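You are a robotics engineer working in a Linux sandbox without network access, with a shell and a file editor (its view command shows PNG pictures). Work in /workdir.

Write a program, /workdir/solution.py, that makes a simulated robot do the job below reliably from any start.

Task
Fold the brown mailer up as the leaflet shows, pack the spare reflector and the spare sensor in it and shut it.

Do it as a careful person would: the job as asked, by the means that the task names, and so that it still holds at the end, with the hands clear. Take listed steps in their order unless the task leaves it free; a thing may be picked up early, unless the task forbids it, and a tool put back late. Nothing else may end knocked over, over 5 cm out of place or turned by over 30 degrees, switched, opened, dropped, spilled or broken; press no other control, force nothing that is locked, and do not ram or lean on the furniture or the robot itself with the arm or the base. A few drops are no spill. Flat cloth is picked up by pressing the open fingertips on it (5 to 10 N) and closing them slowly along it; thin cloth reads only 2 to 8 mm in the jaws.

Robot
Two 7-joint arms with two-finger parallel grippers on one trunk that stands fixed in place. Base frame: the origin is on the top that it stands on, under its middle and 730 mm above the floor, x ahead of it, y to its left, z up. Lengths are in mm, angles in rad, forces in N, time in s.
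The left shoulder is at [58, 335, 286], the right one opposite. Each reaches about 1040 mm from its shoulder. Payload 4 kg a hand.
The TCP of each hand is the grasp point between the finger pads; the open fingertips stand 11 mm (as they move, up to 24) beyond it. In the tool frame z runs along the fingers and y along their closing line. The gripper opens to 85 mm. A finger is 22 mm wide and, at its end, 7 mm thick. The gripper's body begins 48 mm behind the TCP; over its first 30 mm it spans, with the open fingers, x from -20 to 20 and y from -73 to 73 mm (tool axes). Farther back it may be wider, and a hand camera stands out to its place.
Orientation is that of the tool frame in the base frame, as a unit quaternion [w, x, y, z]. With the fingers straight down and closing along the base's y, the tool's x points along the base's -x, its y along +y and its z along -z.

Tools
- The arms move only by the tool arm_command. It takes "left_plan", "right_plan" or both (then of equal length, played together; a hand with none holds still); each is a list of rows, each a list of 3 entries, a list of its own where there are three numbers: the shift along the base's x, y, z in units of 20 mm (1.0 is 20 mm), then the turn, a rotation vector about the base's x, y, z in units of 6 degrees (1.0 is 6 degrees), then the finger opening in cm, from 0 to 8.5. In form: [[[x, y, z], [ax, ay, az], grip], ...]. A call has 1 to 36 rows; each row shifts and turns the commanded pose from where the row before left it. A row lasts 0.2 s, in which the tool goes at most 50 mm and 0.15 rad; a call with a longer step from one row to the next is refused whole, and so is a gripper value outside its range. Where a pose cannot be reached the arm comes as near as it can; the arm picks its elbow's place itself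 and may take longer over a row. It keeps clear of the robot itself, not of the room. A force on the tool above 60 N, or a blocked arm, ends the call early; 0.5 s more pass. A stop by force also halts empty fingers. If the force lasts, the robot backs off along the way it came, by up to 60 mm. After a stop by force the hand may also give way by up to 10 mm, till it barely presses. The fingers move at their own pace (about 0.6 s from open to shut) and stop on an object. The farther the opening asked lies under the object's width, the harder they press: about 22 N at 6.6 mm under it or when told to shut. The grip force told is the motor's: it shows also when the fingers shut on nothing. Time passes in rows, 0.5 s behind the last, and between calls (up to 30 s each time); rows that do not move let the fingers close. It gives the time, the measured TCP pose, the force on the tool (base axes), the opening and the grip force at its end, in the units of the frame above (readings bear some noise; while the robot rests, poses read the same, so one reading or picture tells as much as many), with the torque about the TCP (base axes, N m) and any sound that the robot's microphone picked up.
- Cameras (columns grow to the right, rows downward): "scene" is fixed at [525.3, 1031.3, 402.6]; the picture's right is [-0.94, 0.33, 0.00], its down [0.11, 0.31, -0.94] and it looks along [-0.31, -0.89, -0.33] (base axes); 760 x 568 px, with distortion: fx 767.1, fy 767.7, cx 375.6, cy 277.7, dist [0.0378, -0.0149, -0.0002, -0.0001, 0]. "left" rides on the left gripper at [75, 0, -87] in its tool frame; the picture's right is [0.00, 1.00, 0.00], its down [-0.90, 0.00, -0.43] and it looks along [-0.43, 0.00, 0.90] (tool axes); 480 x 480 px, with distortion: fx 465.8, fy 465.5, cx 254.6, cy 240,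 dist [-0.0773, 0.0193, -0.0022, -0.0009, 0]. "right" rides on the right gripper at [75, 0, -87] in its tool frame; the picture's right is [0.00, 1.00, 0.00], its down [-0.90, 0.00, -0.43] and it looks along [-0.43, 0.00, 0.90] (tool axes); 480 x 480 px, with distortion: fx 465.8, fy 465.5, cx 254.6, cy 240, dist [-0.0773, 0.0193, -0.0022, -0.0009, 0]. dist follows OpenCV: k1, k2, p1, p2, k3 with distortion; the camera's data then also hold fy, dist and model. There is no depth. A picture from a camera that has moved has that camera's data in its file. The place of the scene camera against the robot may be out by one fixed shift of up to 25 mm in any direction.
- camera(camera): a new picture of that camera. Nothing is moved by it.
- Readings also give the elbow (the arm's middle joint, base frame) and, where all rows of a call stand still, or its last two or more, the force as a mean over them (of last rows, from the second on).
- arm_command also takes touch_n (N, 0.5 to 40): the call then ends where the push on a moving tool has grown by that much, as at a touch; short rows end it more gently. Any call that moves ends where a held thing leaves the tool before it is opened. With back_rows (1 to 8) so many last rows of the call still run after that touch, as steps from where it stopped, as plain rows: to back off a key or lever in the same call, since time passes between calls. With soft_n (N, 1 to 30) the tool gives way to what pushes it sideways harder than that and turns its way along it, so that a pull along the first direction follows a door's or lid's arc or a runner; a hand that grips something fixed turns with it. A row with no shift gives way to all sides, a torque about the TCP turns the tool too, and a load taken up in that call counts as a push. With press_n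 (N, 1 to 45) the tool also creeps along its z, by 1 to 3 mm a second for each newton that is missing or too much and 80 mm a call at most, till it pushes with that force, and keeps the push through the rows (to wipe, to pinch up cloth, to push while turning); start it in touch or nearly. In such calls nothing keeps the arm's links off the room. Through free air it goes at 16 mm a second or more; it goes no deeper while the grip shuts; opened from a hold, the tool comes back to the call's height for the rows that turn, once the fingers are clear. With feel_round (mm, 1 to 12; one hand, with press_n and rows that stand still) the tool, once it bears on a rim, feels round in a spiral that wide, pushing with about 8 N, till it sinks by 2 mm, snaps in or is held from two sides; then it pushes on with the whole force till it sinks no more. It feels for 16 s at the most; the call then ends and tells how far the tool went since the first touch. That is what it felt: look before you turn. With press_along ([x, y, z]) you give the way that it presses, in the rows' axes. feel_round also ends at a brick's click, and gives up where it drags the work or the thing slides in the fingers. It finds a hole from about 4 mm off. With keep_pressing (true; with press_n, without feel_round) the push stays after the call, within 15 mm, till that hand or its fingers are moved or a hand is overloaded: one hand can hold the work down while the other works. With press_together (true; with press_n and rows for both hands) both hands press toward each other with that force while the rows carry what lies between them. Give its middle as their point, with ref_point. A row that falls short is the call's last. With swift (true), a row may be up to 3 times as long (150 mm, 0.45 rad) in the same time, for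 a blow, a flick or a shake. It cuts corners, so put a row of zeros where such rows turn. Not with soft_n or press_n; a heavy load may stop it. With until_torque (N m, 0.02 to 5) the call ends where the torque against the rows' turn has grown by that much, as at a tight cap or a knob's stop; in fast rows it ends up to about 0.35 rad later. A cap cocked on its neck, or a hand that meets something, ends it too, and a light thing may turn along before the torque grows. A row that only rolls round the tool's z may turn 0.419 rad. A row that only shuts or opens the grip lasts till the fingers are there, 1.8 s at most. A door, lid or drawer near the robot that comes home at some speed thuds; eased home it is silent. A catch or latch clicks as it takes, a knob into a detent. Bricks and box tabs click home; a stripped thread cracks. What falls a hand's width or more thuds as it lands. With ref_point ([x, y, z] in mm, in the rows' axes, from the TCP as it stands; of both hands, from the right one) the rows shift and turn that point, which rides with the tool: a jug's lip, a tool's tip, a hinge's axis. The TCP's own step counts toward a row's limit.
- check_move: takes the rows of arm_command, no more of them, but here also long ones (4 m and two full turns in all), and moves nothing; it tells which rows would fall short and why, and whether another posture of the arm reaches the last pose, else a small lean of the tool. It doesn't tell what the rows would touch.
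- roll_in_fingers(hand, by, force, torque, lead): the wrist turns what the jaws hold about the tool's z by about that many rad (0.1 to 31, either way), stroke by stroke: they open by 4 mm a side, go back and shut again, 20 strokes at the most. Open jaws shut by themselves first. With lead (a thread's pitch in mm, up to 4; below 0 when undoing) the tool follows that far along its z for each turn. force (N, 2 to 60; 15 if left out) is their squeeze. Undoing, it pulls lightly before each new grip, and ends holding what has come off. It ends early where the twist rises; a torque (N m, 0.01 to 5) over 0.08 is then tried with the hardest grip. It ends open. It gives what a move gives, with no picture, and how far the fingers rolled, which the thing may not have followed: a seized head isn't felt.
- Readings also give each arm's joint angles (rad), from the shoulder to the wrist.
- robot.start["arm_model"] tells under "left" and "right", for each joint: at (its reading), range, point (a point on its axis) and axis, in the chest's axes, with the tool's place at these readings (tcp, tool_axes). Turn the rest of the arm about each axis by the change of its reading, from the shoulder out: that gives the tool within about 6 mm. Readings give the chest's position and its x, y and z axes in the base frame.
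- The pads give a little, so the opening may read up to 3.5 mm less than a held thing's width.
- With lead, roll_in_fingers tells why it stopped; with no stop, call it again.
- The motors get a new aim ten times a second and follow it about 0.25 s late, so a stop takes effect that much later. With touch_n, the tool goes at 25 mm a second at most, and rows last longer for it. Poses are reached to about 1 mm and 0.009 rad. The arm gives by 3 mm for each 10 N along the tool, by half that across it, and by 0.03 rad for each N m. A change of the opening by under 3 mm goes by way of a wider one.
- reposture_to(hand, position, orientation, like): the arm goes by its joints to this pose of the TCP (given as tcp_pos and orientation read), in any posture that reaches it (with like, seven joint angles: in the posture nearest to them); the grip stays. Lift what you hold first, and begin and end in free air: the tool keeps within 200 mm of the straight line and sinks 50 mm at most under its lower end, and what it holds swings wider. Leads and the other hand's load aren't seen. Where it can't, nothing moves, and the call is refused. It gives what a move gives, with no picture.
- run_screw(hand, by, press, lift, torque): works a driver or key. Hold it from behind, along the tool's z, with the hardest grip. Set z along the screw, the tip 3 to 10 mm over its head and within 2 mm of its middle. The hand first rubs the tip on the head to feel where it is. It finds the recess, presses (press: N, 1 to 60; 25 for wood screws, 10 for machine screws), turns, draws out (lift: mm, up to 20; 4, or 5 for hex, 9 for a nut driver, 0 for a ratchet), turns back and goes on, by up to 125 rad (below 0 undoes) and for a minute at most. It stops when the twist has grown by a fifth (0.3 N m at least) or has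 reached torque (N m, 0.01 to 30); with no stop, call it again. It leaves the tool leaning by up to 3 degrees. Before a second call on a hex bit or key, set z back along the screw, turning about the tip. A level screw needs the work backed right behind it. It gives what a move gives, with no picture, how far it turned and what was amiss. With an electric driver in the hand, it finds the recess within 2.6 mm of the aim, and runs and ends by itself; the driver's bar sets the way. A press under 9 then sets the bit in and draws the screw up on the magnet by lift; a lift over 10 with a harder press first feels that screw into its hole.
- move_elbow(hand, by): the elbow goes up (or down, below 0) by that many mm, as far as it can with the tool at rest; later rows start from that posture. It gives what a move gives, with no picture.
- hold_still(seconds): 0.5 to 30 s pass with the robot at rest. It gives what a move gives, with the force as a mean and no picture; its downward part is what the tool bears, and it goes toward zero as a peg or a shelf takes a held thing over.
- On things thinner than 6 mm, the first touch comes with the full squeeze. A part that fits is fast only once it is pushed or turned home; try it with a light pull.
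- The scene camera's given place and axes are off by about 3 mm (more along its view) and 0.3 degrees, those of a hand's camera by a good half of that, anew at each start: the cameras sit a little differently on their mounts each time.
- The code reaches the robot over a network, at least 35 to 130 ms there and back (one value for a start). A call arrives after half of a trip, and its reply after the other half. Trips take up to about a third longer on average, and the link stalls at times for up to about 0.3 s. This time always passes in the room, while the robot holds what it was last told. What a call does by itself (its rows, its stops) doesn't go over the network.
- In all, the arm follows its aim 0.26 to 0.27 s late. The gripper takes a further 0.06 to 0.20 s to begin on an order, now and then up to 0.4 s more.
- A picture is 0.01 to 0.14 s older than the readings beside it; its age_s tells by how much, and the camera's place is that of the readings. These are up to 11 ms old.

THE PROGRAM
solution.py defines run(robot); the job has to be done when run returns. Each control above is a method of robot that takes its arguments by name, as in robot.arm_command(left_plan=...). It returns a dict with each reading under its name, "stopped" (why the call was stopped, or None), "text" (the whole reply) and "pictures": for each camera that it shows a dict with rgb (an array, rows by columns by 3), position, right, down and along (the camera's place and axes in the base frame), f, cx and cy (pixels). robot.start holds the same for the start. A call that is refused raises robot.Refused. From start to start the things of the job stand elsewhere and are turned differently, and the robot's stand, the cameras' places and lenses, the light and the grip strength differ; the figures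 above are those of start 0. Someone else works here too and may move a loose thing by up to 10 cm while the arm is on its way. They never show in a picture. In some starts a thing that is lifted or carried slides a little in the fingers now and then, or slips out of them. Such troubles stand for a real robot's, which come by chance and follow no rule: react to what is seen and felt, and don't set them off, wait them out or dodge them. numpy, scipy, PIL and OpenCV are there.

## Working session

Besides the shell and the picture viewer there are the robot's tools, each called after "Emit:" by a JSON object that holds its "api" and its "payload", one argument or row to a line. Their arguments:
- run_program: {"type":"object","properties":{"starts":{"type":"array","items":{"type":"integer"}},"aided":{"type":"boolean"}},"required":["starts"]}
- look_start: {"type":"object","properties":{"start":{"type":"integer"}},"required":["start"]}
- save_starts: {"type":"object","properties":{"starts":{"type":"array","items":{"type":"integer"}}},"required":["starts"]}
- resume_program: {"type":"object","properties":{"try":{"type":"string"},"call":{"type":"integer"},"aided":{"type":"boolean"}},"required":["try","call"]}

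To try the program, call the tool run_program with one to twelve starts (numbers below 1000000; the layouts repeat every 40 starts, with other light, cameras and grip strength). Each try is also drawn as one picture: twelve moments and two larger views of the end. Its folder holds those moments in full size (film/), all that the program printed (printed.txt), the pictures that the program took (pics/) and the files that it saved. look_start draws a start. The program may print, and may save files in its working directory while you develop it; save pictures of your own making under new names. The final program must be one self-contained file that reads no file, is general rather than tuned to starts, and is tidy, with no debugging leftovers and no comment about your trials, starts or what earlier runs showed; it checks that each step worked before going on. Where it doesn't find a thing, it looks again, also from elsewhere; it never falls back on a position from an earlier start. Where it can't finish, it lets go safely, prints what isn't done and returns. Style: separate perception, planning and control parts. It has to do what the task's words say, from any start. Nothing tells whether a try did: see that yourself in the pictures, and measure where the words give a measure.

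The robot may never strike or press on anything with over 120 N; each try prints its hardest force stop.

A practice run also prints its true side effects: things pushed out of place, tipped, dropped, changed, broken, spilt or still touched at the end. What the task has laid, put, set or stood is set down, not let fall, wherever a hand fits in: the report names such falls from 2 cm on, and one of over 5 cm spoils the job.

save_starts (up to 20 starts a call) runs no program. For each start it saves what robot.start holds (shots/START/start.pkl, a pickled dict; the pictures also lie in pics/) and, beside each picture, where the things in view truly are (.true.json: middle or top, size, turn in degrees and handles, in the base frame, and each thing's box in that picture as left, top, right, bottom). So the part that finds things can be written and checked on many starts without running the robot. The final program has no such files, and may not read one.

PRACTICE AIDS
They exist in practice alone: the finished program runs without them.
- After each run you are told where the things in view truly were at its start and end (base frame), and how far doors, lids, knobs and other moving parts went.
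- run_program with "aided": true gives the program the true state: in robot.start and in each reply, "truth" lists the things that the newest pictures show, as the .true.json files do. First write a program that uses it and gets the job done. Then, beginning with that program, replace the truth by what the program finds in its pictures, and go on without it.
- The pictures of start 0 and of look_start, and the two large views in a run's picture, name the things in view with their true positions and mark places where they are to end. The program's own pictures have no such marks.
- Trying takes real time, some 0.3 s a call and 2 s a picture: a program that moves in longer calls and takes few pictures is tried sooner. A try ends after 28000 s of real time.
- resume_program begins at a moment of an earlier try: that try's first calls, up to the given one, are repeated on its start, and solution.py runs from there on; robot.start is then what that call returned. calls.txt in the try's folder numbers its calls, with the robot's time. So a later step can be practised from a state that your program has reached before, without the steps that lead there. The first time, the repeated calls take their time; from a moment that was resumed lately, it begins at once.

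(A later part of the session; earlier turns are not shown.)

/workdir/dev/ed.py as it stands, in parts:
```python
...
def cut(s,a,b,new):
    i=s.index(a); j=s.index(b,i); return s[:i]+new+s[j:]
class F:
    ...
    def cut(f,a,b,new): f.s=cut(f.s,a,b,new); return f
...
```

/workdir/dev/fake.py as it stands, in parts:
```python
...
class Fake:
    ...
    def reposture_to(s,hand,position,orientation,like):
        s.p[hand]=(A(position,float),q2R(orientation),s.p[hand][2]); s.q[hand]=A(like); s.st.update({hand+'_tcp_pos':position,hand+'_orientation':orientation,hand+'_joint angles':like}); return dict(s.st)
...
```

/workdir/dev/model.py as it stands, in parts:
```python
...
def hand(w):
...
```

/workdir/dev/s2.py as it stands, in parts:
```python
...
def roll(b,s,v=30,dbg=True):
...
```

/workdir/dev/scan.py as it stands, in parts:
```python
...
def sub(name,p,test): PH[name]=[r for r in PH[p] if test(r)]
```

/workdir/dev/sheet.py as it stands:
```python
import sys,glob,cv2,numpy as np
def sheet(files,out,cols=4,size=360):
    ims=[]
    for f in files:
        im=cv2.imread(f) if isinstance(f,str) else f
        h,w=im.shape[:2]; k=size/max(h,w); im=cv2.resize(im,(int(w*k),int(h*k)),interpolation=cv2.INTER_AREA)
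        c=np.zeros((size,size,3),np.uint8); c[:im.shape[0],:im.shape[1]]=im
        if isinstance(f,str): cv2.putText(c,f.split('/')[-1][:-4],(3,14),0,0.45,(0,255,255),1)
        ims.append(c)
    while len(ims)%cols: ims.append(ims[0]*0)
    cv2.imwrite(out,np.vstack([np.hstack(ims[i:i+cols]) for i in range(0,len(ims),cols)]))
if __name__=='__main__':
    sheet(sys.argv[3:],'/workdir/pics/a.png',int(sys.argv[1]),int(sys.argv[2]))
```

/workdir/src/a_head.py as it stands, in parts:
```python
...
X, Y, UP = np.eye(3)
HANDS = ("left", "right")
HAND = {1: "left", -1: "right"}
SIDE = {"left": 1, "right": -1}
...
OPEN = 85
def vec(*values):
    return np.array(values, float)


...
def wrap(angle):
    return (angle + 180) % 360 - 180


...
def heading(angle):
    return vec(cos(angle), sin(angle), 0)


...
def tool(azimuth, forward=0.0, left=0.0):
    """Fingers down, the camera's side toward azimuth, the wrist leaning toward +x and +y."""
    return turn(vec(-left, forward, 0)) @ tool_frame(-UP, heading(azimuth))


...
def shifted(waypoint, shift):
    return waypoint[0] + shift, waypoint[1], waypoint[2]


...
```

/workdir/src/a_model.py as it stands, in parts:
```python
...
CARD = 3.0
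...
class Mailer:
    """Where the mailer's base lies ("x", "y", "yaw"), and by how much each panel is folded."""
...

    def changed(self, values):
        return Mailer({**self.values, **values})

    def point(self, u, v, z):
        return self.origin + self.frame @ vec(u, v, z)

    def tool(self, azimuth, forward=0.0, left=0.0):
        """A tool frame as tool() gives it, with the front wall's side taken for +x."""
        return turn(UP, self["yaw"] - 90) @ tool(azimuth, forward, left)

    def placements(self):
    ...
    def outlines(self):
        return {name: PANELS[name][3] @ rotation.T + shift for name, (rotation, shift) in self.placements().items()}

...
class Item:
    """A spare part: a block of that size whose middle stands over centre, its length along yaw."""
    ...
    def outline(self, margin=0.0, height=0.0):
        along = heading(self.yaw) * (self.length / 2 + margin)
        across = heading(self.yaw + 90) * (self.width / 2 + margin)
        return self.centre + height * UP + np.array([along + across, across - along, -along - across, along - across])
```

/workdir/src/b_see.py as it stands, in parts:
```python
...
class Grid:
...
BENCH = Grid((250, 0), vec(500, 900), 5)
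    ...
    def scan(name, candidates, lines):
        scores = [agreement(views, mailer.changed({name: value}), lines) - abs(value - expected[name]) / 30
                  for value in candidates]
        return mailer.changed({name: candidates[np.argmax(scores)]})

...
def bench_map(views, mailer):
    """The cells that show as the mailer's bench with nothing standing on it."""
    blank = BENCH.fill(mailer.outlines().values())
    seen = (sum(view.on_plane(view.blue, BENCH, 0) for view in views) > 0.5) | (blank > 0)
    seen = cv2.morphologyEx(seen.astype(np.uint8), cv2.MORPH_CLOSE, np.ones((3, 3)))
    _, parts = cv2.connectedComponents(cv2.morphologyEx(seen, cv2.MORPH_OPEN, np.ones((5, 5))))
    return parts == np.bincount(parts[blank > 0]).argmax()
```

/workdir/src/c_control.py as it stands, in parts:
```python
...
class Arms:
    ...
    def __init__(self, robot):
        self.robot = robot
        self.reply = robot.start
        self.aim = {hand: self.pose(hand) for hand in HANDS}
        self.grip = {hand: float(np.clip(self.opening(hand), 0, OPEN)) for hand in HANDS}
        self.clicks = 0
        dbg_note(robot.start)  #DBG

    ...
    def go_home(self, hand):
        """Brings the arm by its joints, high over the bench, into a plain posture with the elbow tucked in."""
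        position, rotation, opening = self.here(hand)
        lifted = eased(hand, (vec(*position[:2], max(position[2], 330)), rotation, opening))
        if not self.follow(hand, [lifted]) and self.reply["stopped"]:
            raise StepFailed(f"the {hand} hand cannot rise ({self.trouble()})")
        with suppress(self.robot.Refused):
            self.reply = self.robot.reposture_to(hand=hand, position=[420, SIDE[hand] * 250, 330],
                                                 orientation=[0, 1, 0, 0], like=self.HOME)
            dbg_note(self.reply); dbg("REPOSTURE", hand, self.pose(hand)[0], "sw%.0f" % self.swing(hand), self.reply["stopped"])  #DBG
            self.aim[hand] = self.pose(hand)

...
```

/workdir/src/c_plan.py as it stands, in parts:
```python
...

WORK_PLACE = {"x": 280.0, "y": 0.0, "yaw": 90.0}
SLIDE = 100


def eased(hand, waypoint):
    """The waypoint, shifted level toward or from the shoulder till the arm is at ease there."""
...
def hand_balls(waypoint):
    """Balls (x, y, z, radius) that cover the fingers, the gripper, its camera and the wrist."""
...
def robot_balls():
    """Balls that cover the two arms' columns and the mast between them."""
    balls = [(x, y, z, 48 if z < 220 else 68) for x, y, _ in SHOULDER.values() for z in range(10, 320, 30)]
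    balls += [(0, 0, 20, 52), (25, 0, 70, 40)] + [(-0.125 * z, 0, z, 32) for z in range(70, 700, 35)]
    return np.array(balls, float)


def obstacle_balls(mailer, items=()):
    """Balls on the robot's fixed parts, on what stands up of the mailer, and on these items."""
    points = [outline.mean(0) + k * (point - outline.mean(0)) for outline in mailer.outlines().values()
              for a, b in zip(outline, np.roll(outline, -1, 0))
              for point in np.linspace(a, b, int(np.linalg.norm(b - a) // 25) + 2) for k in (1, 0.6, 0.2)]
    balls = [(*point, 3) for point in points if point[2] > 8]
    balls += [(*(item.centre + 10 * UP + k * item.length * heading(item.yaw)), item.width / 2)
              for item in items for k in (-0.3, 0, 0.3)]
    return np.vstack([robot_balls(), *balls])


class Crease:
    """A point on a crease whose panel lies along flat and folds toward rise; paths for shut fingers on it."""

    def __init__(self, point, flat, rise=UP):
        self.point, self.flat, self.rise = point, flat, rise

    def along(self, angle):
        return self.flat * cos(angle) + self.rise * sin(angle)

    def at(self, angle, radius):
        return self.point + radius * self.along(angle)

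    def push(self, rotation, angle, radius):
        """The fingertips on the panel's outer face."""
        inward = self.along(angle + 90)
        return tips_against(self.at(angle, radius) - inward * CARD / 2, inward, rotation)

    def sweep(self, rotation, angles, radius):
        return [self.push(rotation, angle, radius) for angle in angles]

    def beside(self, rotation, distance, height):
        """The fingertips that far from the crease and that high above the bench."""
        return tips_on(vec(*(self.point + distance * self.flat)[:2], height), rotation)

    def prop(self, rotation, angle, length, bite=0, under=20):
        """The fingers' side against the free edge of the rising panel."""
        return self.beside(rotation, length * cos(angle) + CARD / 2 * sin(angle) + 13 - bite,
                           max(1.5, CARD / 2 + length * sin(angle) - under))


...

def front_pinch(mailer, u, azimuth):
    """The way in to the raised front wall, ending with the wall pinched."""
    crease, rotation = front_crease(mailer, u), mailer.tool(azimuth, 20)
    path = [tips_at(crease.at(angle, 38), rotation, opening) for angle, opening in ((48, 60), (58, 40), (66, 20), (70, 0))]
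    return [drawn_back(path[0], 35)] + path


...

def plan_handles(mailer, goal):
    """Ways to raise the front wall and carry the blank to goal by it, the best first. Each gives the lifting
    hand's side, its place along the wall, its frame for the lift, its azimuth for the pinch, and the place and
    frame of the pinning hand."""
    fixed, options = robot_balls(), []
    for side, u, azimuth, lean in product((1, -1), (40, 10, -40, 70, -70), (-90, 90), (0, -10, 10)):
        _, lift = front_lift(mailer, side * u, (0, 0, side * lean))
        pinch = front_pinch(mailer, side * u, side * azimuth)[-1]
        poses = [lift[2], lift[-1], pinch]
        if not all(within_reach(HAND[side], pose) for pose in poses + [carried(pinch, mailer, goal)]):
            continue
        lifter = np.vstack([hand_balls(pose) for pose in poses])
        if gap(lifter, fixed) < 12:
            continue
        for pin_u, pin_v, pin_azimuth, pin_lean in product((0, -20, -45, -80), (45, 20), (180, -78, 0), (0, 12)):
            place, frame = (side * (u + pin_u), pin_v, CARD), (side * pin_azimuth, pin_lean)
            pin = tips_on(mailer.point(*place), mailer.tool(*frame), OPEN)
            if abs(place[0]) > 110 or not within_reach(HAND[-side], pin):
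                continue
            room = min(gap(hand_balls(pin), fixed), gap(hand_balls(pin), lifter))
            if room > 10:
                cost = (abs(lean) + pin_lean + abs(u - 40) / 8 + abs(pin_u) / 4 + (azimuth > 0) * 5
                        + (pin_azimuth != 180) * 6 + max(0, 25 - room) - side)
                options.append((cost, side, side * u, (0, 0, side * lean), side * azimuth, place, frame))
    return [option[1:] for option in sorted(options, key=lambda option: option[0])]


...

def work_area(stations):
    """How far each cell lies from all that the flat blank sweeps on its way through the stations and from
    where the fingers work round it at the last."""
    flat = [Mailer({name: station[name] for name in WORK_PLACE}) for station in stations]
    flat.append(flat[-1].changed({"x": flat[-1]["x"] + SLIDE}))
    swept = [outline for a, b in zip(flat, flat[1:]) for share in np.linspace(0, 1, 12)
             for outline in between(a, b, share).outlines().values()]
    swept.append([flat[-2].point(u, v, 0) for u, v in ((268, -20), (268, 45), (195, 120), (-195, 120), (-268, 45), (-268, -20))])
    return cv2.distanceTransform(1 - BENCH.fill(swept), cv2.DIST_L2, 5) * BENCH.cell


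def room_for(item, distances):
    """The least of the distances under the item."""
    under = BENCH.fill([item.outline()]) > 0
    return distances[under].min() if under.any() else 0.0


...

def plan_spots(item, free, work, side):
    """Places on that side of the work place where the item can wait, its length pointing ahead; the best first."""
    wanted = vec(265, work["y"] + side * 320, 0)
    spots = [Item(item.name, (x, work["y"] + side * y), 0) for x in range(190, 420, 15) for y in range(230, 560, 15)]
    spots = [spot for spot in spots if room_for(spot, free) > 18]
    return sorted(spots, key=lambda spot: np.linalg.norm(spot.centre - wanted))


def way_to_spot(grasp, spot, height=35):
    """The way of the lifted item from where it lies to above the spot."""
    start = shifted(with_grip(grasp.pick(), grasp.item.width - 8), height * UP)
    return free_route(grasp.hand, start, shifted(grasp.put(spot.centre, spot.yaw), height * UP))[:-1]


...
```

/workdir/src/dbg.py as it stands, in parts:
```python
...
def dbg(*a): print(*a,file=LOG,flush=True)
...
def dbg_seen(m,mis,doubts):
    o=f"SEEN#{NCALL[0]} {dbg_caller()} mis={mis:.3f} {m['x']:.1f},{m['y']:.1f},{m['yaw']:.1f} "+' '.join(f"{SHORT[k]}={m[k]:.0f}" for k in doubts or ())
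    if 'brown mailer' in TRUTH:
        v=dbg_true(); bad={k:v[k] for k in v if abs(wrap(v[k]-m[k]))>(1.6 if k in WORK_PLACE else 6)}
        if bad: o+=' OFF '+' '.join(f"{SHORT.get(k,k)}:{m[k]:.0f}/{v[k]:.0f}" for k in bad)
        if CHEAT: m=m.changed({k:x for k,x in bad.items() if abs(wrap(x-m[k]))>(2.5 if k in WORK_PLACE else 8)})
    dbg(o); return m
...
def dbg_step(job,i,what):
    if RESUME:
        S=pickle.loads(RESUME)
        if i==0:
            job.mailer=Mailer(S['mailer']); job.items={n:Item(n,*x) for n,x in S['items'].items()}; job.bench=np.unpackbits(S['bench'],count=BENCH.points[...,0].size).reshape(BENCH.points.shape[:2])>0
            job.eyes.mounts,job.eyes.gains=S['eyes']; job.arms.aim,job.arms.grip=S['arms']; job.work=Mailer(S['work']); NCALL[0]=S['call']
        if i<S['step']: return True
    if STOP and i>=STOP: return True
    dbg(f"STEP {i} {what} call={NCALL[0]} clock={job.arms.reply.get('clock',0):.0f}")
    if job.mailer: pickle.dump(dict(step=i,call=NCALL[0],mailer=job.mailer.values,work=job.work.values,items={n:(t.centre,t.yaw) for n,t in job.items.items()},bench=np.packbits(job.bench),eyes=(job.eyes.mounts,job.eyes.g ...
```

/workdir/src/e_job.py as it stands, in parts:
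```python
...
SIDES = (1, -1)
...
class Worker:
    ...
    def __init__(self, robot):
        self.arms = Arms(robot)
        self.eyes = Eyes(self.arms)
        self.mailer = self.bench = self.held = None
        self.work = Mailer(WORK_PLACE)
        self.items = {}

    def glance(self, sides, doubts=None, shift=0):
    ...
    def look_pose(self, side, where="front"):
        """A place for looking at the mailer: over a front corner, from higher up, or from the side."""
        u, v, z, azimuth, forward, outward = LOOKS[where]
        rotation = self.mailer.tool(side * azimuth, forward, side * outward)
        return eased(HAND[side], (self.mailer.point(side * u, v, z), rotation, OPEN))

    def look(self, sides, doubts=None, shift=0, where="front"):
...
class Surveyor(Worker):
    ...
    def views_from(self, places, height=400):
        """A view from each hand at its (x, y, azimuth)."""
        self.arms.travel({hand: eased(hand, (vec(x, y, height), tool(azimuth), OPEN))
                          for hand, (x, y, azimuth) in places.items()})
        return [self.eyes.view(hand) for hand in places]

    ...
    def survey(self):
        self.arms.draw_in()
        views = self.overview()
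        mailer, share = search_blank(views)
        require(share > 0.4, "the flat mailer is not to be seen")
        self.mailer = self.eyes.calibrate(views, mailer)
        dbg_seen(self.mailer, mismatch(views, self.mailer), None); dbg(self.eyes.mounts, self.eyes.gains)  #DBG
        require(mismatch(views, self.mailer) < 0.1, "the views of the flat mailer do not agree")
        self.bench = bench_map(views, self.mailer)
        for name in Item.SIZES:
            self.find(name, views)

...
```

View /workdir/pics/a.png

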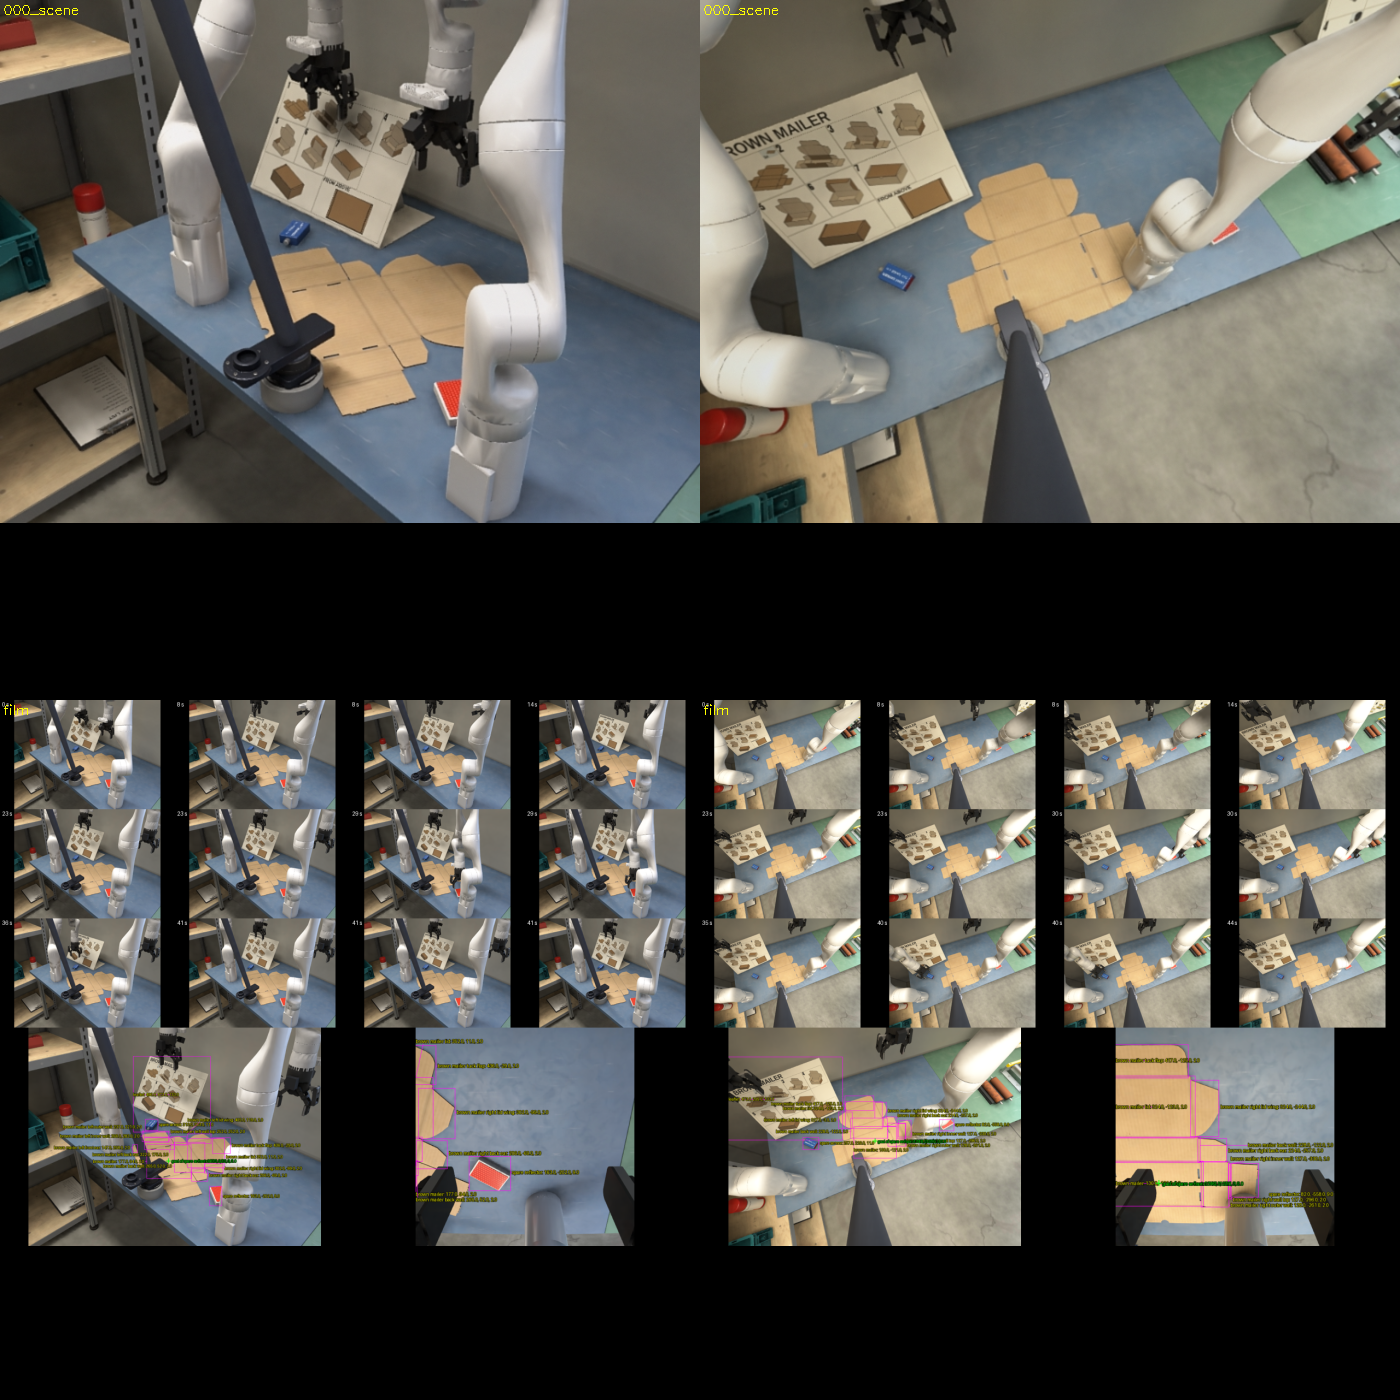

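```bash
cd /workdir && cat mk.py && python3 mk.py stop=1
```

```text
"""mk.py [final] [cheat] [stop=N] [resume=RUN:STEP]"""
import sys,re,pickle
A=sys.argv[1:]; final='final' in A
parts=['a_head','a_model']+([] if final else ['dbg'])+['b_see','b_items','c_plan','c_control','e_job']
s=''.join(open(f'/workdir/src/{p}.py').read() for p in parts)
if final: s=''.join(l for l in s.splitlines(True) if '#DBG' not in l)
if 'cheat' in A: s=s.replace('CHEAT=False','CHEAT=True')
for a in A:
    if a.startswith('stop='): s=s.replace('STOP=None','STOP='+a[5:])
    if a.startswith('resume='):
        r,i=a[7:].split(':'); b=open(f'/workdir/runs/{r}/step{i}.pkl','rb').read(); print('try',r,'call',pickle.loads(b)['call'])
        s=s.replace('RESUME=None','RESUME='+repr(b))
for a in A:
    if a.startswith('exp='): s+='\n'+open('/workdir/dev/'+a[4:]+'.py').read()
open('/workdir/solution.py','w').write(s)
```

Emit:
{"api": "run_program", "payload": {
  "starts": [3,9],
  "aided": true
}}

```text
start 3: the program ran to its end; ended at 34 s after 16 calls; force stops 0; side effects: none; picture: runs/070_start3/film.png
truly, at the start (base frame, mm): brown mailer middle [177.0, 94.0, 2.0], turned -115.0 degrees; spare reflector middle [163.0, -202.0, 9.0], turned -124.0 degrees; brown mailer inside top [180.0, 93.0, 3.0], turned -115.0 degrees; spare sensor middle [313.0, 363.0, 11.0], turned -155.0 degrees; leaflet middle [496.0, 413.0, 133.0], turned -88.0 degrees; brown mailer lid middle [352.0, 11.0, 2.0], turned to -0.0 degrees (shut 90.0, open 0.0); brown mailer tuck flap middle [436.0, -29.0, 2.0], turned to -0.0 degrees (shut 90.0, open 0.0); brown mailer left lid wing middle [405.0, 119.0, 2.0], turned to 0.0 degrees (shut 90.0, open 0.0); brown mailer back wall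 middle [265.0, 52.0, 2.0], turned to -0.0 degrees (shut 90.0, open 0.0); brown mailer right lid wing middle [302.0, -99.0, 2.0], turned to 0.0 degrees (shut 90.0, open 0.0); brown mailer left back ear middle [322.0, 175.0, 2.0], turned to 0.0 degrees (shut 90.0, open 0.0); brown mailer right back ear middle [206.0, -69.0, 2.0], turned to 0.0 degrees (shut 90.0, open 0.0); brown mailer left inner wall middle [266.0, 283.0, 2.0], turned to 0.0 degrees (shut 90.0, open 0.0); brown mailer left outer wall middle [237.0, 221.0, 2.0], turned to 0.0 degrees (shut 90.0, open 0.0); brown mailer left wall top middle [252.0, 252.0, 2.0], turned to 0.0 degrees (shut 90.0, open 0.0); brown mailer right outer wall middle [117.0, -32.0, 2.0], turned to 0.0 degrees (shut 90.0, open 0.0)
truly, at the end (base frame, mm): brown mailer middle [177.0, 94.0, 2.0], turned -115.0 degrees; spare reflector middle [163.0, -202.0, 9.0], turned -124.0 degrees; brown mailer inside top [180.0, 93.0, 3.0], turned -115.0 degrees; spare sensor middle [313.0, 363.0, 11.0], turned -155.0 degrees; brown mailer left wall top middle [252.0, 252.0, 2.0], turned to 0.0 degrees (shut 90.0, open 0.0); brown mailer left inner wall middle [266.0, 283.0, 2.0], turned to 0.0 degrees (shut 90.0, open 0.0); brown mailer left outer wall middle [237.0, 221.0, 2.0], turned to 0.0 degrees (shut 90.0, open 0.0); brown mailer left back ear middle [322.0, 175.0, 2.0], turned to 0.0 degrees (shut 90.0, open 0.0); leaflet middle [496.0, 413.0, 133.0], turned -88.0 degrees; brown mailer right lid wing middle [302.0, -99.0, 2.0], turned to 0.0 degrees (shut 90.0, open 0.0); brown mailer left front ear middle [147.0, 258.0, 2.0], turned to -0.0 degrees (shut 90.0, open 0.0); brown mailer left lid wing middle [405.0, 119.0, 2.0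], turned to 0.0 degrees (shut 90.0, open 0.0); brown mailer back wall middle [265.0, 52.0, 2.0], turned to -0.0 degrees (shut 90.0, open 0.0); brown mailer right back ear middle [206.0, -69.0, 2.0], turned to 0.0 degrees (shut 90.0, open 0.0)
truly, parts that move: brown mailer lid turns from 90 (shut) to 0 (open) degrees: -0 at the start, -0 to -0 on the way, -0 at the end; brown mailer tuck flap turns from 90 (shut) to 0 (open) degrees: -0 at the start, -0 to -0 on the way, -0 at the end; brown mailer left lid wing turns from 90 (shut) to 0 (open) degrees: 0 at the start, 0 to 0 on the way, 0 at the end; brown mailer back wall turns from 90 (shut) to 0 (open) degrees: -0 at the start, -0 to -0 on the way, -0 at the end; brown mailer right lid wing turns from 90 (shut) to 0 (open) degrees: 0 at the start, 0 to 0 on the way, 0 at the end; brown mailer left back ear turns from 90 (shut) to 0 (open) degrees: 0 at the start, 0 to 0 on the way, 0 at the end; brown mailer right back ear turns from 90 (shut) to 0 (open) degrees: 0 at the start, 0 to 0 on the way, 0 at the end; brown mailer left inner wall turns from 90 (shut) to 0 (open) degrees: 0 at the start, 0 to 0 on the way, 0 at the end
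Done: the mailer is folded, packed and shut.

start 9: the program ran to its end; ended at 70 s after 36 calls; force stops 0; side effects: none; picture: runs/070_start9/film.png
truly, at the start (base frame, mm): brown mailer middle [130.0, -121.0, 2.0], turned -91.0 degrees; spare reflector middle [82.0, -558.0, 9.0], turned 98.0 degrees; brown mailer inside top [134.0, -121.0, 3.0], turned -91.0 degrees; spare sensor middle [257.0, 226.0, 11.0], turned 43.0 degrees; leaflet middle [473.0, 209.0, 133.0], turned -82.0 degrees; brown mailer tuck flap middle [417.0, -125.0, 2.0], turned to -0.0 degrees (shut 90.0, open 0.0); brown mailer left lid wing middle [327.0, -3.0, 2.0], turned to 0.0 degrees (shut 90.0, open 0.0); brown mailer lid middle [324.0, -123.0, 2.0], turned to -0.0 degrees (shut 90.0, open 0.0); rusty roller middle [165.0, -934.0, 28.0], turned -90.0 degrees; brown mailer left back ear middle [228.0, 13.0, 2.0], turned to 0.0 degrees (shut 90.0, open 0.0); brown mailer right lid wing middle [324.0, -244.0, 2.0], turned to 0.0 degrees (shut 90.0, open 0.0); roller cradle middle [165.0, -970.0, 10.0], turned -90.0 degrees
truly, at the end (base frame, mm): brown mailer middle [130.0, -121.0, 2.0], turned -91.0 degrees; spare reflector middle [82.0, -558.0, 9.0], turned 98.0 degrees; brown mailer inside top [134.0, -121.0, 3.0], turned -91.0 degrees; spare sensor middle [257.0, 226.0, 11.0], turned 43.0 degrees; leaflet middle [473.0, 209.0, 133.0], turned -82.0 degrees; brown mailer right lid wing middle [324.0, -244.0, 2.0], turned to 0.0 degrees (shut 90.0, open 0.0); brown mailer right back ear middle [224.0, -257.0, 2.0], turned to 0.0 degrees (shut 90.0, open 0.0); brown mailer lid middle [324.0, -123.0, 2.0], turned to -0.0 degrees (shut 90.0,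 open 0.0); brown mailer back wall middle [228.0, -122.0, 2.0], turned to -0.0 degrees (shut 90.0, open 0.0); brown mailer tuck flap middle [417.0, -125.0, 2.0], turned to -0.0 degrees (shut 90.0, open 0.0); brown mailer right outer wall middle [128.0, -261.0, 2.0], turned to 0.0 degrees (shut 90.0, open 0.0); brown mailer right wall top middle [127.0, -296.0, 2.0], turned to 0.0 degrees (shut 90.0, open 0.0); brown mailer right inner wall middle [127.0, -330.0, 2.0], turned to 0.0 degrees (shut 90.0, open 0.0)
truly, parts that move: brown mailer tuck flap turns from 90 (shut) to 0 (open) degrees: -0 at the start, -0 to -0 on the way, -0 at the end; brown mailer left lid wing turns from 90 (shut) to 0 (open) degrees: 0 at the start, 0 to 0 on the way, 0 at the end; brown mailer lid turns from 90 (shut) to 0 (open) degrees: -0 at the start, -0 to -0 on the way, -0 at the end; brown mailer left back ear turns from 90 (shut) to 0 (open) degrees: 0 at the start, 0 to 0 on the way, 0 at the end; brown mailer right lid wing turns from 90 (shut) to 0 (open) degrees: 0 at the start, 0 to 0 on the way, 0 at the end; brown mailer right back ear turns from 90 (shut) to 0 (open) degrees: 0 at the start, 0 to 0 on the way, 0 at the end; brown mailer back wall turns from 90 (shut) to 0 (open) degrees: -0 at the start, -0 to -0 on the way, -0 at the end; brown mailer right outer wall turns from 90 (shut) to 0 (open) degrees: 0 at the start, 0 to 0 on the way, 0 at the end
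Done: the mailer is folded, packed and shut.
```

```bash
cd /workdir && cat runs/070_start9/log.txt | cut -c1-220; cat runs/070_start3/log.txt | cut -c1-220; python3 dev/t_bench.py 070_start3 070_start9 069_start45 069_start29
```

```text
STEP 0 finding the mailer and the spare parts call=0 clock=0
#1 draw_in:1118 r 60,-559,399 g85 | x=130 y=-121 yaw=-91 
#2 go_home:1104 r 60,-560,398 g85 | 
REPOSTURE right [ 420.  -249.9  329.6] sw-51 None
#4 views_from:1238 l 299,241,400 g85 r 299,-239,400 g85 EL41,-418,695 sw76 | 
#7 go_home:1104 r 299,-239,400 g85 EL41,-418,695 sw76 | 
REPOSTURE right [ 420.4 -249.8  330.2] sw-54 None
#9 views_from:1238 l 378,151,399 g85 r 379,-150,399 g85 | 
#12 views_from:1238 l 301,241,402 g85 r 300,-241,400 g85 EL43,-419,697 sw77 | 
SEEN#14 survey:1252 mis=0.010 129.9,-120.8,-90.8 
{'left': array([-1. , -0.3, -0.9,  0.1, -0.2,  0.1]), 'right': array([ 1.1, -0.2,  0.5,  0.1,  0.1, -0.1])} {'left': array([1., 1., 1.]), 'right': array([1., 1., 1.])}
#15 go_home:1104 r 300,-241,400 g85 EL43,-419,697 sw77 | 
REPOSTURE right [ 419.8 -250.   330.1] sw-63 None
#17 views_from:1238 l 331,321,400 g85 r 329,-322,400 g85 EL33,-428,697 sw97 | 
#20 go_home:1104 l 331,321,400 g85 | 
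REPOSTURE left [419.9 250.1 330.2] sw-52 None
#22 go_home:1104 r 329,-322,400 g85 EL30,-424,694 sw93 | 
REPOSTURE right [ 419.8 -250.1  330. ] sw-62 None
#24 views_from:1238 l 300,240,400 g85 EL43,417,700 sw76 r 301,-240,400 g85 EL51,-429,696 sw90 | 
#27 go_home:1104 l 300,240,400 g85 EL43,417,700 sw76 | 
REPOSTURE left [420.1 250.1 329.7] sw-52 None
#29 go_home:1104 r 301,-240,400 g85 EL51,-429,696 sw90 | 
REPOSTURE right [ 420.2 -250.   329.3] sw-57 None
#31 views_from:1238 l 380,150,400 g85 r 377,-150,401 e-3,0,1 g85 | 
#34 views_from:1238 l 300,238,402 g85 EL37,411,699 sw68 r 300,-241,400 g85 EL35,-414,698 sw70 | 
ITEM#36 find:1275 reflector [  83.4 -554.8] 98 [0.7] err [1.4 3.2] 0 z9.0 t0
ITEM#36 find:1275 sensor [253.8 222.4] 43 [0.79] err [1.6 0.9] 0 z11.0 t0
STEP 0 finding the mailer and the spare parts call=0 clock=0
#1 draw_in:1118 l 282,378,400 g85 j7=-3.063 sw49 | x=177 y=94 yaw=-115 
#2 go_home:1104 l 283,378,400 g85 j7=-3.06 sw47 | 
REPOSTURE left [419.8 249.6 329.7] sw-50 None
#4 views_from:1238 l 300,241,400 g85 EL40,419,698 sw77 r 300,-240,398 g85 EL16,-373,702 | 
#7 go_home:1104 l 300,241,400 g85 EL40,419,698 sw77 | 
REPOSTURE left [420.7 249.8 330.6] sw-53 None
#9 go_home:1104 r 300,-240,398 g85 EL16,-374,703 | 
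REPOSTURE right [ 419.9 -250.1  329.9] sw-52 None
#11 views_from:1238 l 377,152,399 e-3,2,-1 g85 r 378,-151,398 g85 | 
#14 views_from:1238 l 300,241,400 g85 EL37,414,698 sw71 r 301,-240,400 g85 EL37,-415,698 sw71 | 
SEEN#16 survey:1252 mis=0.001 176.2,94.0,-115.3 
{'left': array([ 0.2, -0.2, -2.9,  0. ,  0.1, -0.1]), 'right': array([ 0.6,  1.8,  2.5, -0.1,  0. , -0.1])} {'left': array([1., 1., 1.]), 'right': array([1., 1., 1.])}
ITEM#16 find:1275 reflector [ 163.  -201.6] 56 [0.75] err [-0.   0.4] 0 z9.0 t0
ITEM#16 find:1275 sensor [322.7 356.9] 24 [0.61] err [ 3.8 -8.9] -1 z11.0 t0
070_start3 176.23083037189693 94.00164052933332 -115.34340988633059 [(-700, None), (-600, None), (-500, 505), (-400, 565), (-300, 550), (-200, 575), (-100, 600), (0, 620), (100, 565), (200, 555), (300, 400), (400, 400), (500, 395)]
070_start9 129.85543761810578 -120.76805588282114 -90.83644696616373 [(-700, 550), (-600, 505), (-500, 500), (-400, 560), (-300, 545), (-200, 570), (-100, 590), (0, 615), (100, 390), (200, 375), (300, 360), (400, 345), (500, None)]
069_start45 275.6066274616877 -138.67085603628962 79.6839060342483 [(-700, 235), (-600, 450), (-500, 450), (-400, 455), (-300, 455), (-200, 455), (-100, 455), (0, 455), (100, 455), (200, 455), (300, 455), (400, 455), (500, None)]
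069_start29 215.71984879837137 3.598503926994096 60.69649497539007 [(-700, None), (-600, None), (-500, 350), (-400, 350), (-300, 355), (-200, 355), (-100, 355), (0, 360), (100, 390), (200, 360), (300, 360), (400, 355), (500, 350)]
```

View /workdir/pics/a.png

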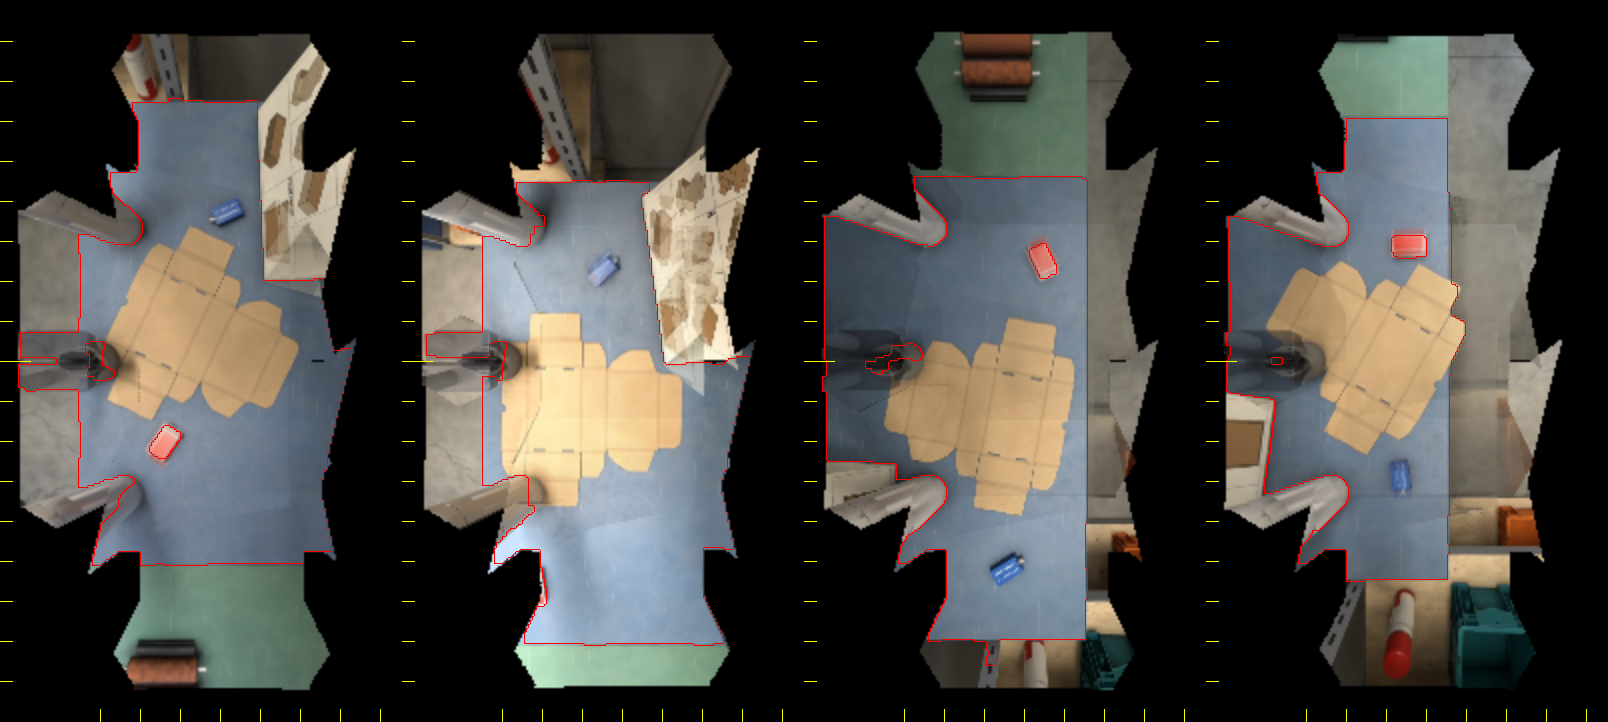

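```bash
cd /workdir && cat dev/ed.py
python3 - <<'E'
import sys; sys.path.insert(0,'dev')
from ed import F
with F('b_see') as f:
    f.sub('''    return parts == np.bincount(parts[blank > 0]).argmax()
''','''    return parts == np.bincount(parts[blank > 0]).argmax()


def far_edge(bench):
    """The points (x, y) at which the free bench ends ahead of the robot, from right to left."""
    xs, ys = BENCH.points[0, :, 0], BENCH.points[:, 0, 1]
    return np.array([(xs[row].max(), y) for row, y in zip(bench, ys) if row.sum() > 40])
''')
with F('a_model') as f:
    f.sub('''    def changed(self, values):
        return Mailer({**self.values, **values})
''','''    def changed(self, values):
        return Mailer({**self.values, **values})

    def place(self):
        return {name: self[name] for name in ("x", "y", "yaw")}

    def faces_robot(self):
        """Whether the front wall lies toward the robot, or sideways; the job is done with it lying away."""
        return abs(wrap(self["yaw"] - 90)) > 50
''')
with F('dbg') as f:
    f.sub("(1.6 if k in WORK_PLACE else 6)","(1.6 if k in ('x','y','yaw') else 6)")
    f.sub("(2.5 if k in WORK_PLACE else 8)","(2.5 if k in ('x','y','yaw') else 8)")
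    f.sub("job.bench=np.unpackbits(S['bench'],count=BENCH.points[...,0].size).reshape(BENCH.points.shape[:2])>0","job.use_site(Site(np.unpackbits(S['bench'],count=BENCH.points[...,0].size).reshape(BENCH.points.shape[:2])>0,S['walled']))")
    f.sub(" job.work=Mailer(S['work']);","")
    f.sub("work=job.work.values,","walled=job.site.lead<0,")
    f.sub("np.packbits(job.bench)","np.packbits(job.site.bench)")
with F('c_plan') as f:
    f.sub('''WORK_PLACE = {"x": 280.0, "y": 0.0, "yaw": 90.0}
SLIDE = 100

''','')
    f.cut('def obstacle_balls','class Crease','''class Site:
    """The free bench, the fixed things round it, and where on it the mailer lies at each stage of the job:
    while flat, while the lid is rising, for packing and the wings, for the tuck flap, and for shutting.
    On a walled bench a wall stands ahead, with the leaflet's easel before it on the left."""

    def __init__(self, bench, walled):
        self.bench, self.fixed = bench, robot_balls()
        self.wall, self.lead = np.inf, 1
        places = {"flat": (280, 0), "rising": (380, 0), "wings": (280, 0), "tuck": (280, 0), "shut": (280, 0)}
        if walled:
            edge = far_edge(bench)
            self.wall, self.lead = np.percentile(edge[:, 0], 75), -1
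            easel = edge[(edge[:, 0] < self.wall - 150) & (edge[:, 1] > -150)]
            slope = [(x + 25 + 0.72 * z, y, z, 20) for x, y in easel[2::5] for z in range(10, 270, 25)]
            self.fixed = np.vstack([self.fixed, *slope, (self.wall + 1e6, 0, 0, 1e6)])
            y = min(easel[:, 1].min(initial=np.inf) - 280, -150)
            places = {"flat": (min(380, self.wall - 260), y), "rising": (440, y), "wings": (285, -150),
                      "tuck": (min(245, self.wall - 395), -140), "shut": (min(190, self.wall - 460), -160)}
        self.places = {stage: Mailer({"x": x, "y": y, "yaw": 90}) for stage, (x, y) in places.items()}

    def flank(self, side, distance):
        """The y that lies that far to this side of all the places."""
        return side * (max(side * place["y"] for place in self.places.values()) + distance)

    def off_wall(self, waypoint):
        """The waypoint, drawn in if the hand would come near the wall."""
        balls = hand_balls(waypoint)
        return shifted(waypoint, -max((balls[:, 0] + balls[:, 3]).max() + 25 - self.wall, 0) * X)

    def obstacles(self, mailer, items=()):
        """Balls on the fixed things, on what stands up of the mailer, and on these items."""
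        points = [outline.mean(0) + k * (point - outline.mean(0)) for outline in mailer.outlines().values()
                  for a, b in zip(outline, np.roll(outline, -1, 0))
                  for point in np.linspace(a, b, int(np.linalg.norm(b - a) // 25) + 2) for k in (1, 0.6, 0.2)]
        balls = [(*point, 3) for point in points if point[2] > 8]
        balls += [(*(item.centre + 10 * UP + k * item.length * heading(item.yaw)), item.width / 2)
                  for item in items for k in (-0.3, 0, 0.3)]
        return np.vstack([self.fixed, *balls])


''')
    f.sub('''def front_pinch(mailer, u, azimuth):''','''def back_ear_crease(mailer, side):
    return Crease(mailer.point(side * 104.5, 98, CARD / 2), side * mailer.u)


def front_pinch(mailer, u, azimuth):''')
    f.sub('''def plan_handles(mailer, goal):
    """Ways to raise the front wall and carry the blank to goal by it, the best first. Each gives the lifting
    hand's side, its place along the wall, its frame for the lift, its azimuth for the pinch, and the place and
    frame of the pinning hand."""
    fixed, options = robot_balls(), []
''','''def plan_handles(mailer, site):
    """Ways to raise the front wall and carry the blank to its place by it, the best first. Each gives the lifting
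    hand's side, its place along the wall, its frame for the lift, its azimuth for the pinch, and the place and
    frame of the pinning hand."""
    goal, options = site.places["flat"], []
    fixed = site.obstacles(mailer.changed({"front": 0, ("front ear", 1): 0, ("front ear", -1): 0}))
''')
    f.sub('''for side, u, azimuth, lean in product((1, -1), (40''','''for side, u, azimuth, lean in product((1, -1) if site.lead > 0 else (-1,), (40''')
    f.cut('def work_area','    swept = [outline','''def turning_stations(mailer, site):
    """The poses through which a blank that faces the robot slides into the open and turns round clockwise."""
    if not mailer.faces_robot():
        return []
    stations = []
    for share in np.linspace(0, 1, 15):
        yaw = mailer["yaw"] - share * ((mailer["yaw"] - 95) % 360)
        middle = site.places["flat"].origin + vec(-125, 45, 0) + max(2.5 * share - 1.5, 0) * vec(30, 35, 0)
        x, y, _ = middle - 60 * heading(yaw + 90)
        stations.append(mailer.changed({"x": x, "y": y, "yaw": wrap(yaw)}))
    return stations


def work_area(stations):
    """How far each cell lies from all that the flat blank sweeps on its way through the stations, from where it
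    slides forward, and from where the fingers work round it at the last."""
    flat = [Mailer(station.place()) for station in stations]
    flat.append(flat[-1].changed({"x": flat[-1]["x"] + 100}))
''')
    f.cut('def plan_spots','def way_to_spot','''def plan_spots(item, free, site, side):
    """Places on that side of the mailer's where the item can wait, its length pointing ahead; the best first."""
    wanted = vec(265, site.flank(side, 320), 0)
    spots = [Item(item.name, (x, site.flank(side, y)), 0) for x in range(190, 420, 15) for y in range(230, 560, 15)]
    spots = [spot for spot in spots if room_for(spot, free) > 18]
    return sorted(spots, key=lambda spot: np.linalg.norm(spot.centre - wanted))


''')
with F('c_control') as f:
    f.sub('''        self.clicks = 0
''','''        self.homes = {hand: [360, SIDE[hand] * 250, 330] for hand in HANDS}
        self.clicks = 0
''')
    f.sub('''self.robot.reposture_to(hand=hand, position=[420, SIDE[hand] * 250, 330],
                                                 orientation=[0, 1, 0, 0], like=self.HOME)''','''self.robot.reposture_to(hand=hand, position=self.homes[hand], orientation=[0, 1, 0, 0],
                                                 like=self.HOME)''')
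with F('e_job') as f:
    f.sub('''        self.mailer = self.bench = self.held = None
        self.work = Mailer(WORK_PLACE)
        self.items = {}
''','''        self.mailer = self.site = self.held = None
        self.items = {}

    def use_site(self, site):
        self.site = site
        for side in SIDES:
            self.arms.homes[HAND[side]][1] = float(site.flank(side, 250))
''')
    f.sub('''        rotation = self.mailer.tool(side * azimuth, forward, side * outward)
        return eased(HAND[side], (self.mailer.point(side * u, v, z), rotation, OPEN))
''','''        frame = self.mailer
        if frame.faces_robot():
            x, y, _ = frame.point(0, 110, 0)
            frame = Mailer({"x": x, "y": y, "yaw": 90})
        pose = frame.point(side * u, v, z), frame.tool(side * azimuth, forward, side * outward), OPEN
        return eased(HAND[side], self.site.off_wall(pose))
''')
    f.sub('''        self.bench = bench_map(views, self.mailer)
''','''        if self.mailer.faces_robot():
            views += self.views_from({HAND[side]: (380, side * 150, -side * 150) for side in SIDES})
        bench = bench_map(views, self.mailer)
        self.use_site(Site(bench, self.mailer.faces_robot() and far_edge(bench)[:, 0].max() > 540))
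        dbg("SITE", self.site.wall, {k: (round(p["x"]), round(p["y"])) for k, p in self.site.places.items()})  #DBG
''')
    s=f.s if hasattr(f,'s') else None
E
grep -n "self.bench\|self.work\|WORK_PLACE\|SLIDE\|obstacle_balls" src/*.py
```

```text
def sub(s,a,b,n=1):
    assert s.count(a)>=1,a
    assert n==0 or s.count(a)==n,(a,s.count(a))
    return s.replace(a,b)
def cut(s,a,b,new):
    i=s.index(a); j=s.index(b,i); return s[:i]+new+s[j:]
class F:
    def __init__(f,n): f.p=f'/workdir/src/{n}.py'; f.s=open(f.p).read()
    def sub(f,a,b,n=1): f.s=sub(f.s,a,b,n); return f
    def cut(f,a,b,new): f.s=cut(f.s,a,b,new); return f
    def __enter__(f): return f
    def __exit__(f,t,*a):
        if t is None: open(f.p,'w').write(f.s)
src/c_plan.py:70:        self.bench, self.fixed = bench, robot_balls()
src/e_job.py:144:        item, sure = search_item(views, name, self.bench)
src/e_job.py:152:                item, sure = max((item, sure), search_item(closer, name, self.bench), key=lambda found: found[1])
src/e_job.py:157:            item, sure = search_item(wide + self.overview(), name, self.bench)
src/e_job.py:172:        return obstacle_balls(self.mailer, [item for other, item in self.items.items() if other != name])
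src/e_job.py:176:        obstacles = obstacle_balls(mailer)
src/e_job.py:177:        for grasp in plan_grasps(item, obstacles, self.bench, range(10, 37, 4)):
src/e_job.py:185:        ground = self.bench & (BENCH.fill([other.outline(25) for other in self.items.values() if other.name != item.name]) == 0)
src/e_job.py:189:        spots = {hand: plan_spots(item, free, self.work, SIDE[hand])[:40] for hand in HANDS}
src/e_job.py:190:        for grasp in plan_grasps(item, obstacles, self.bench, range(-18, 55, 6))[:80]:
src/e_job.py:271:        item, stations = self.items[name], [self.mailer, self.work]
src/e_job.py:272:        if room_for(item, work_area(stations)) < 10 or abs(item.centre[1] - self.work["y"]) < 255:
src/e_job.py:314:        return np.linalg.norm(self.mailer.origin - self.work.origin) < 15 and abs(wrap(self.mailer["yaw"] - 90)) < 5
src/e_job.py:321:        for side, u, lifting, azimuth, place, frame in plan_handles(self.mailer, self.work)[:25]:
src/e_job.py:349:        self.arms.travel({HAND[-side]: (self.work.point(-side * 120, 40, 160), self.work.tool(180), None)})
src/e_job.py:350:        self.arms.follow(hand, [carried(path[-1], self.mailer, self.work)] + still(2), 9, spin=1.8)
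src/e_job.py:351:        self.mailer = self.mailer.changed(WORK_PLACE)
src/e_job.py:419:            ahead = SLIDE * np.interp(angle, (16, 24, 32, 40, 48), (1, 0.95, 0.65, 0.3, 0))
src/e_job.py:420:            return self.mailer.changed({**WORK_PLACE, "x": self.work["x"] + ahead, "back": angle})
```

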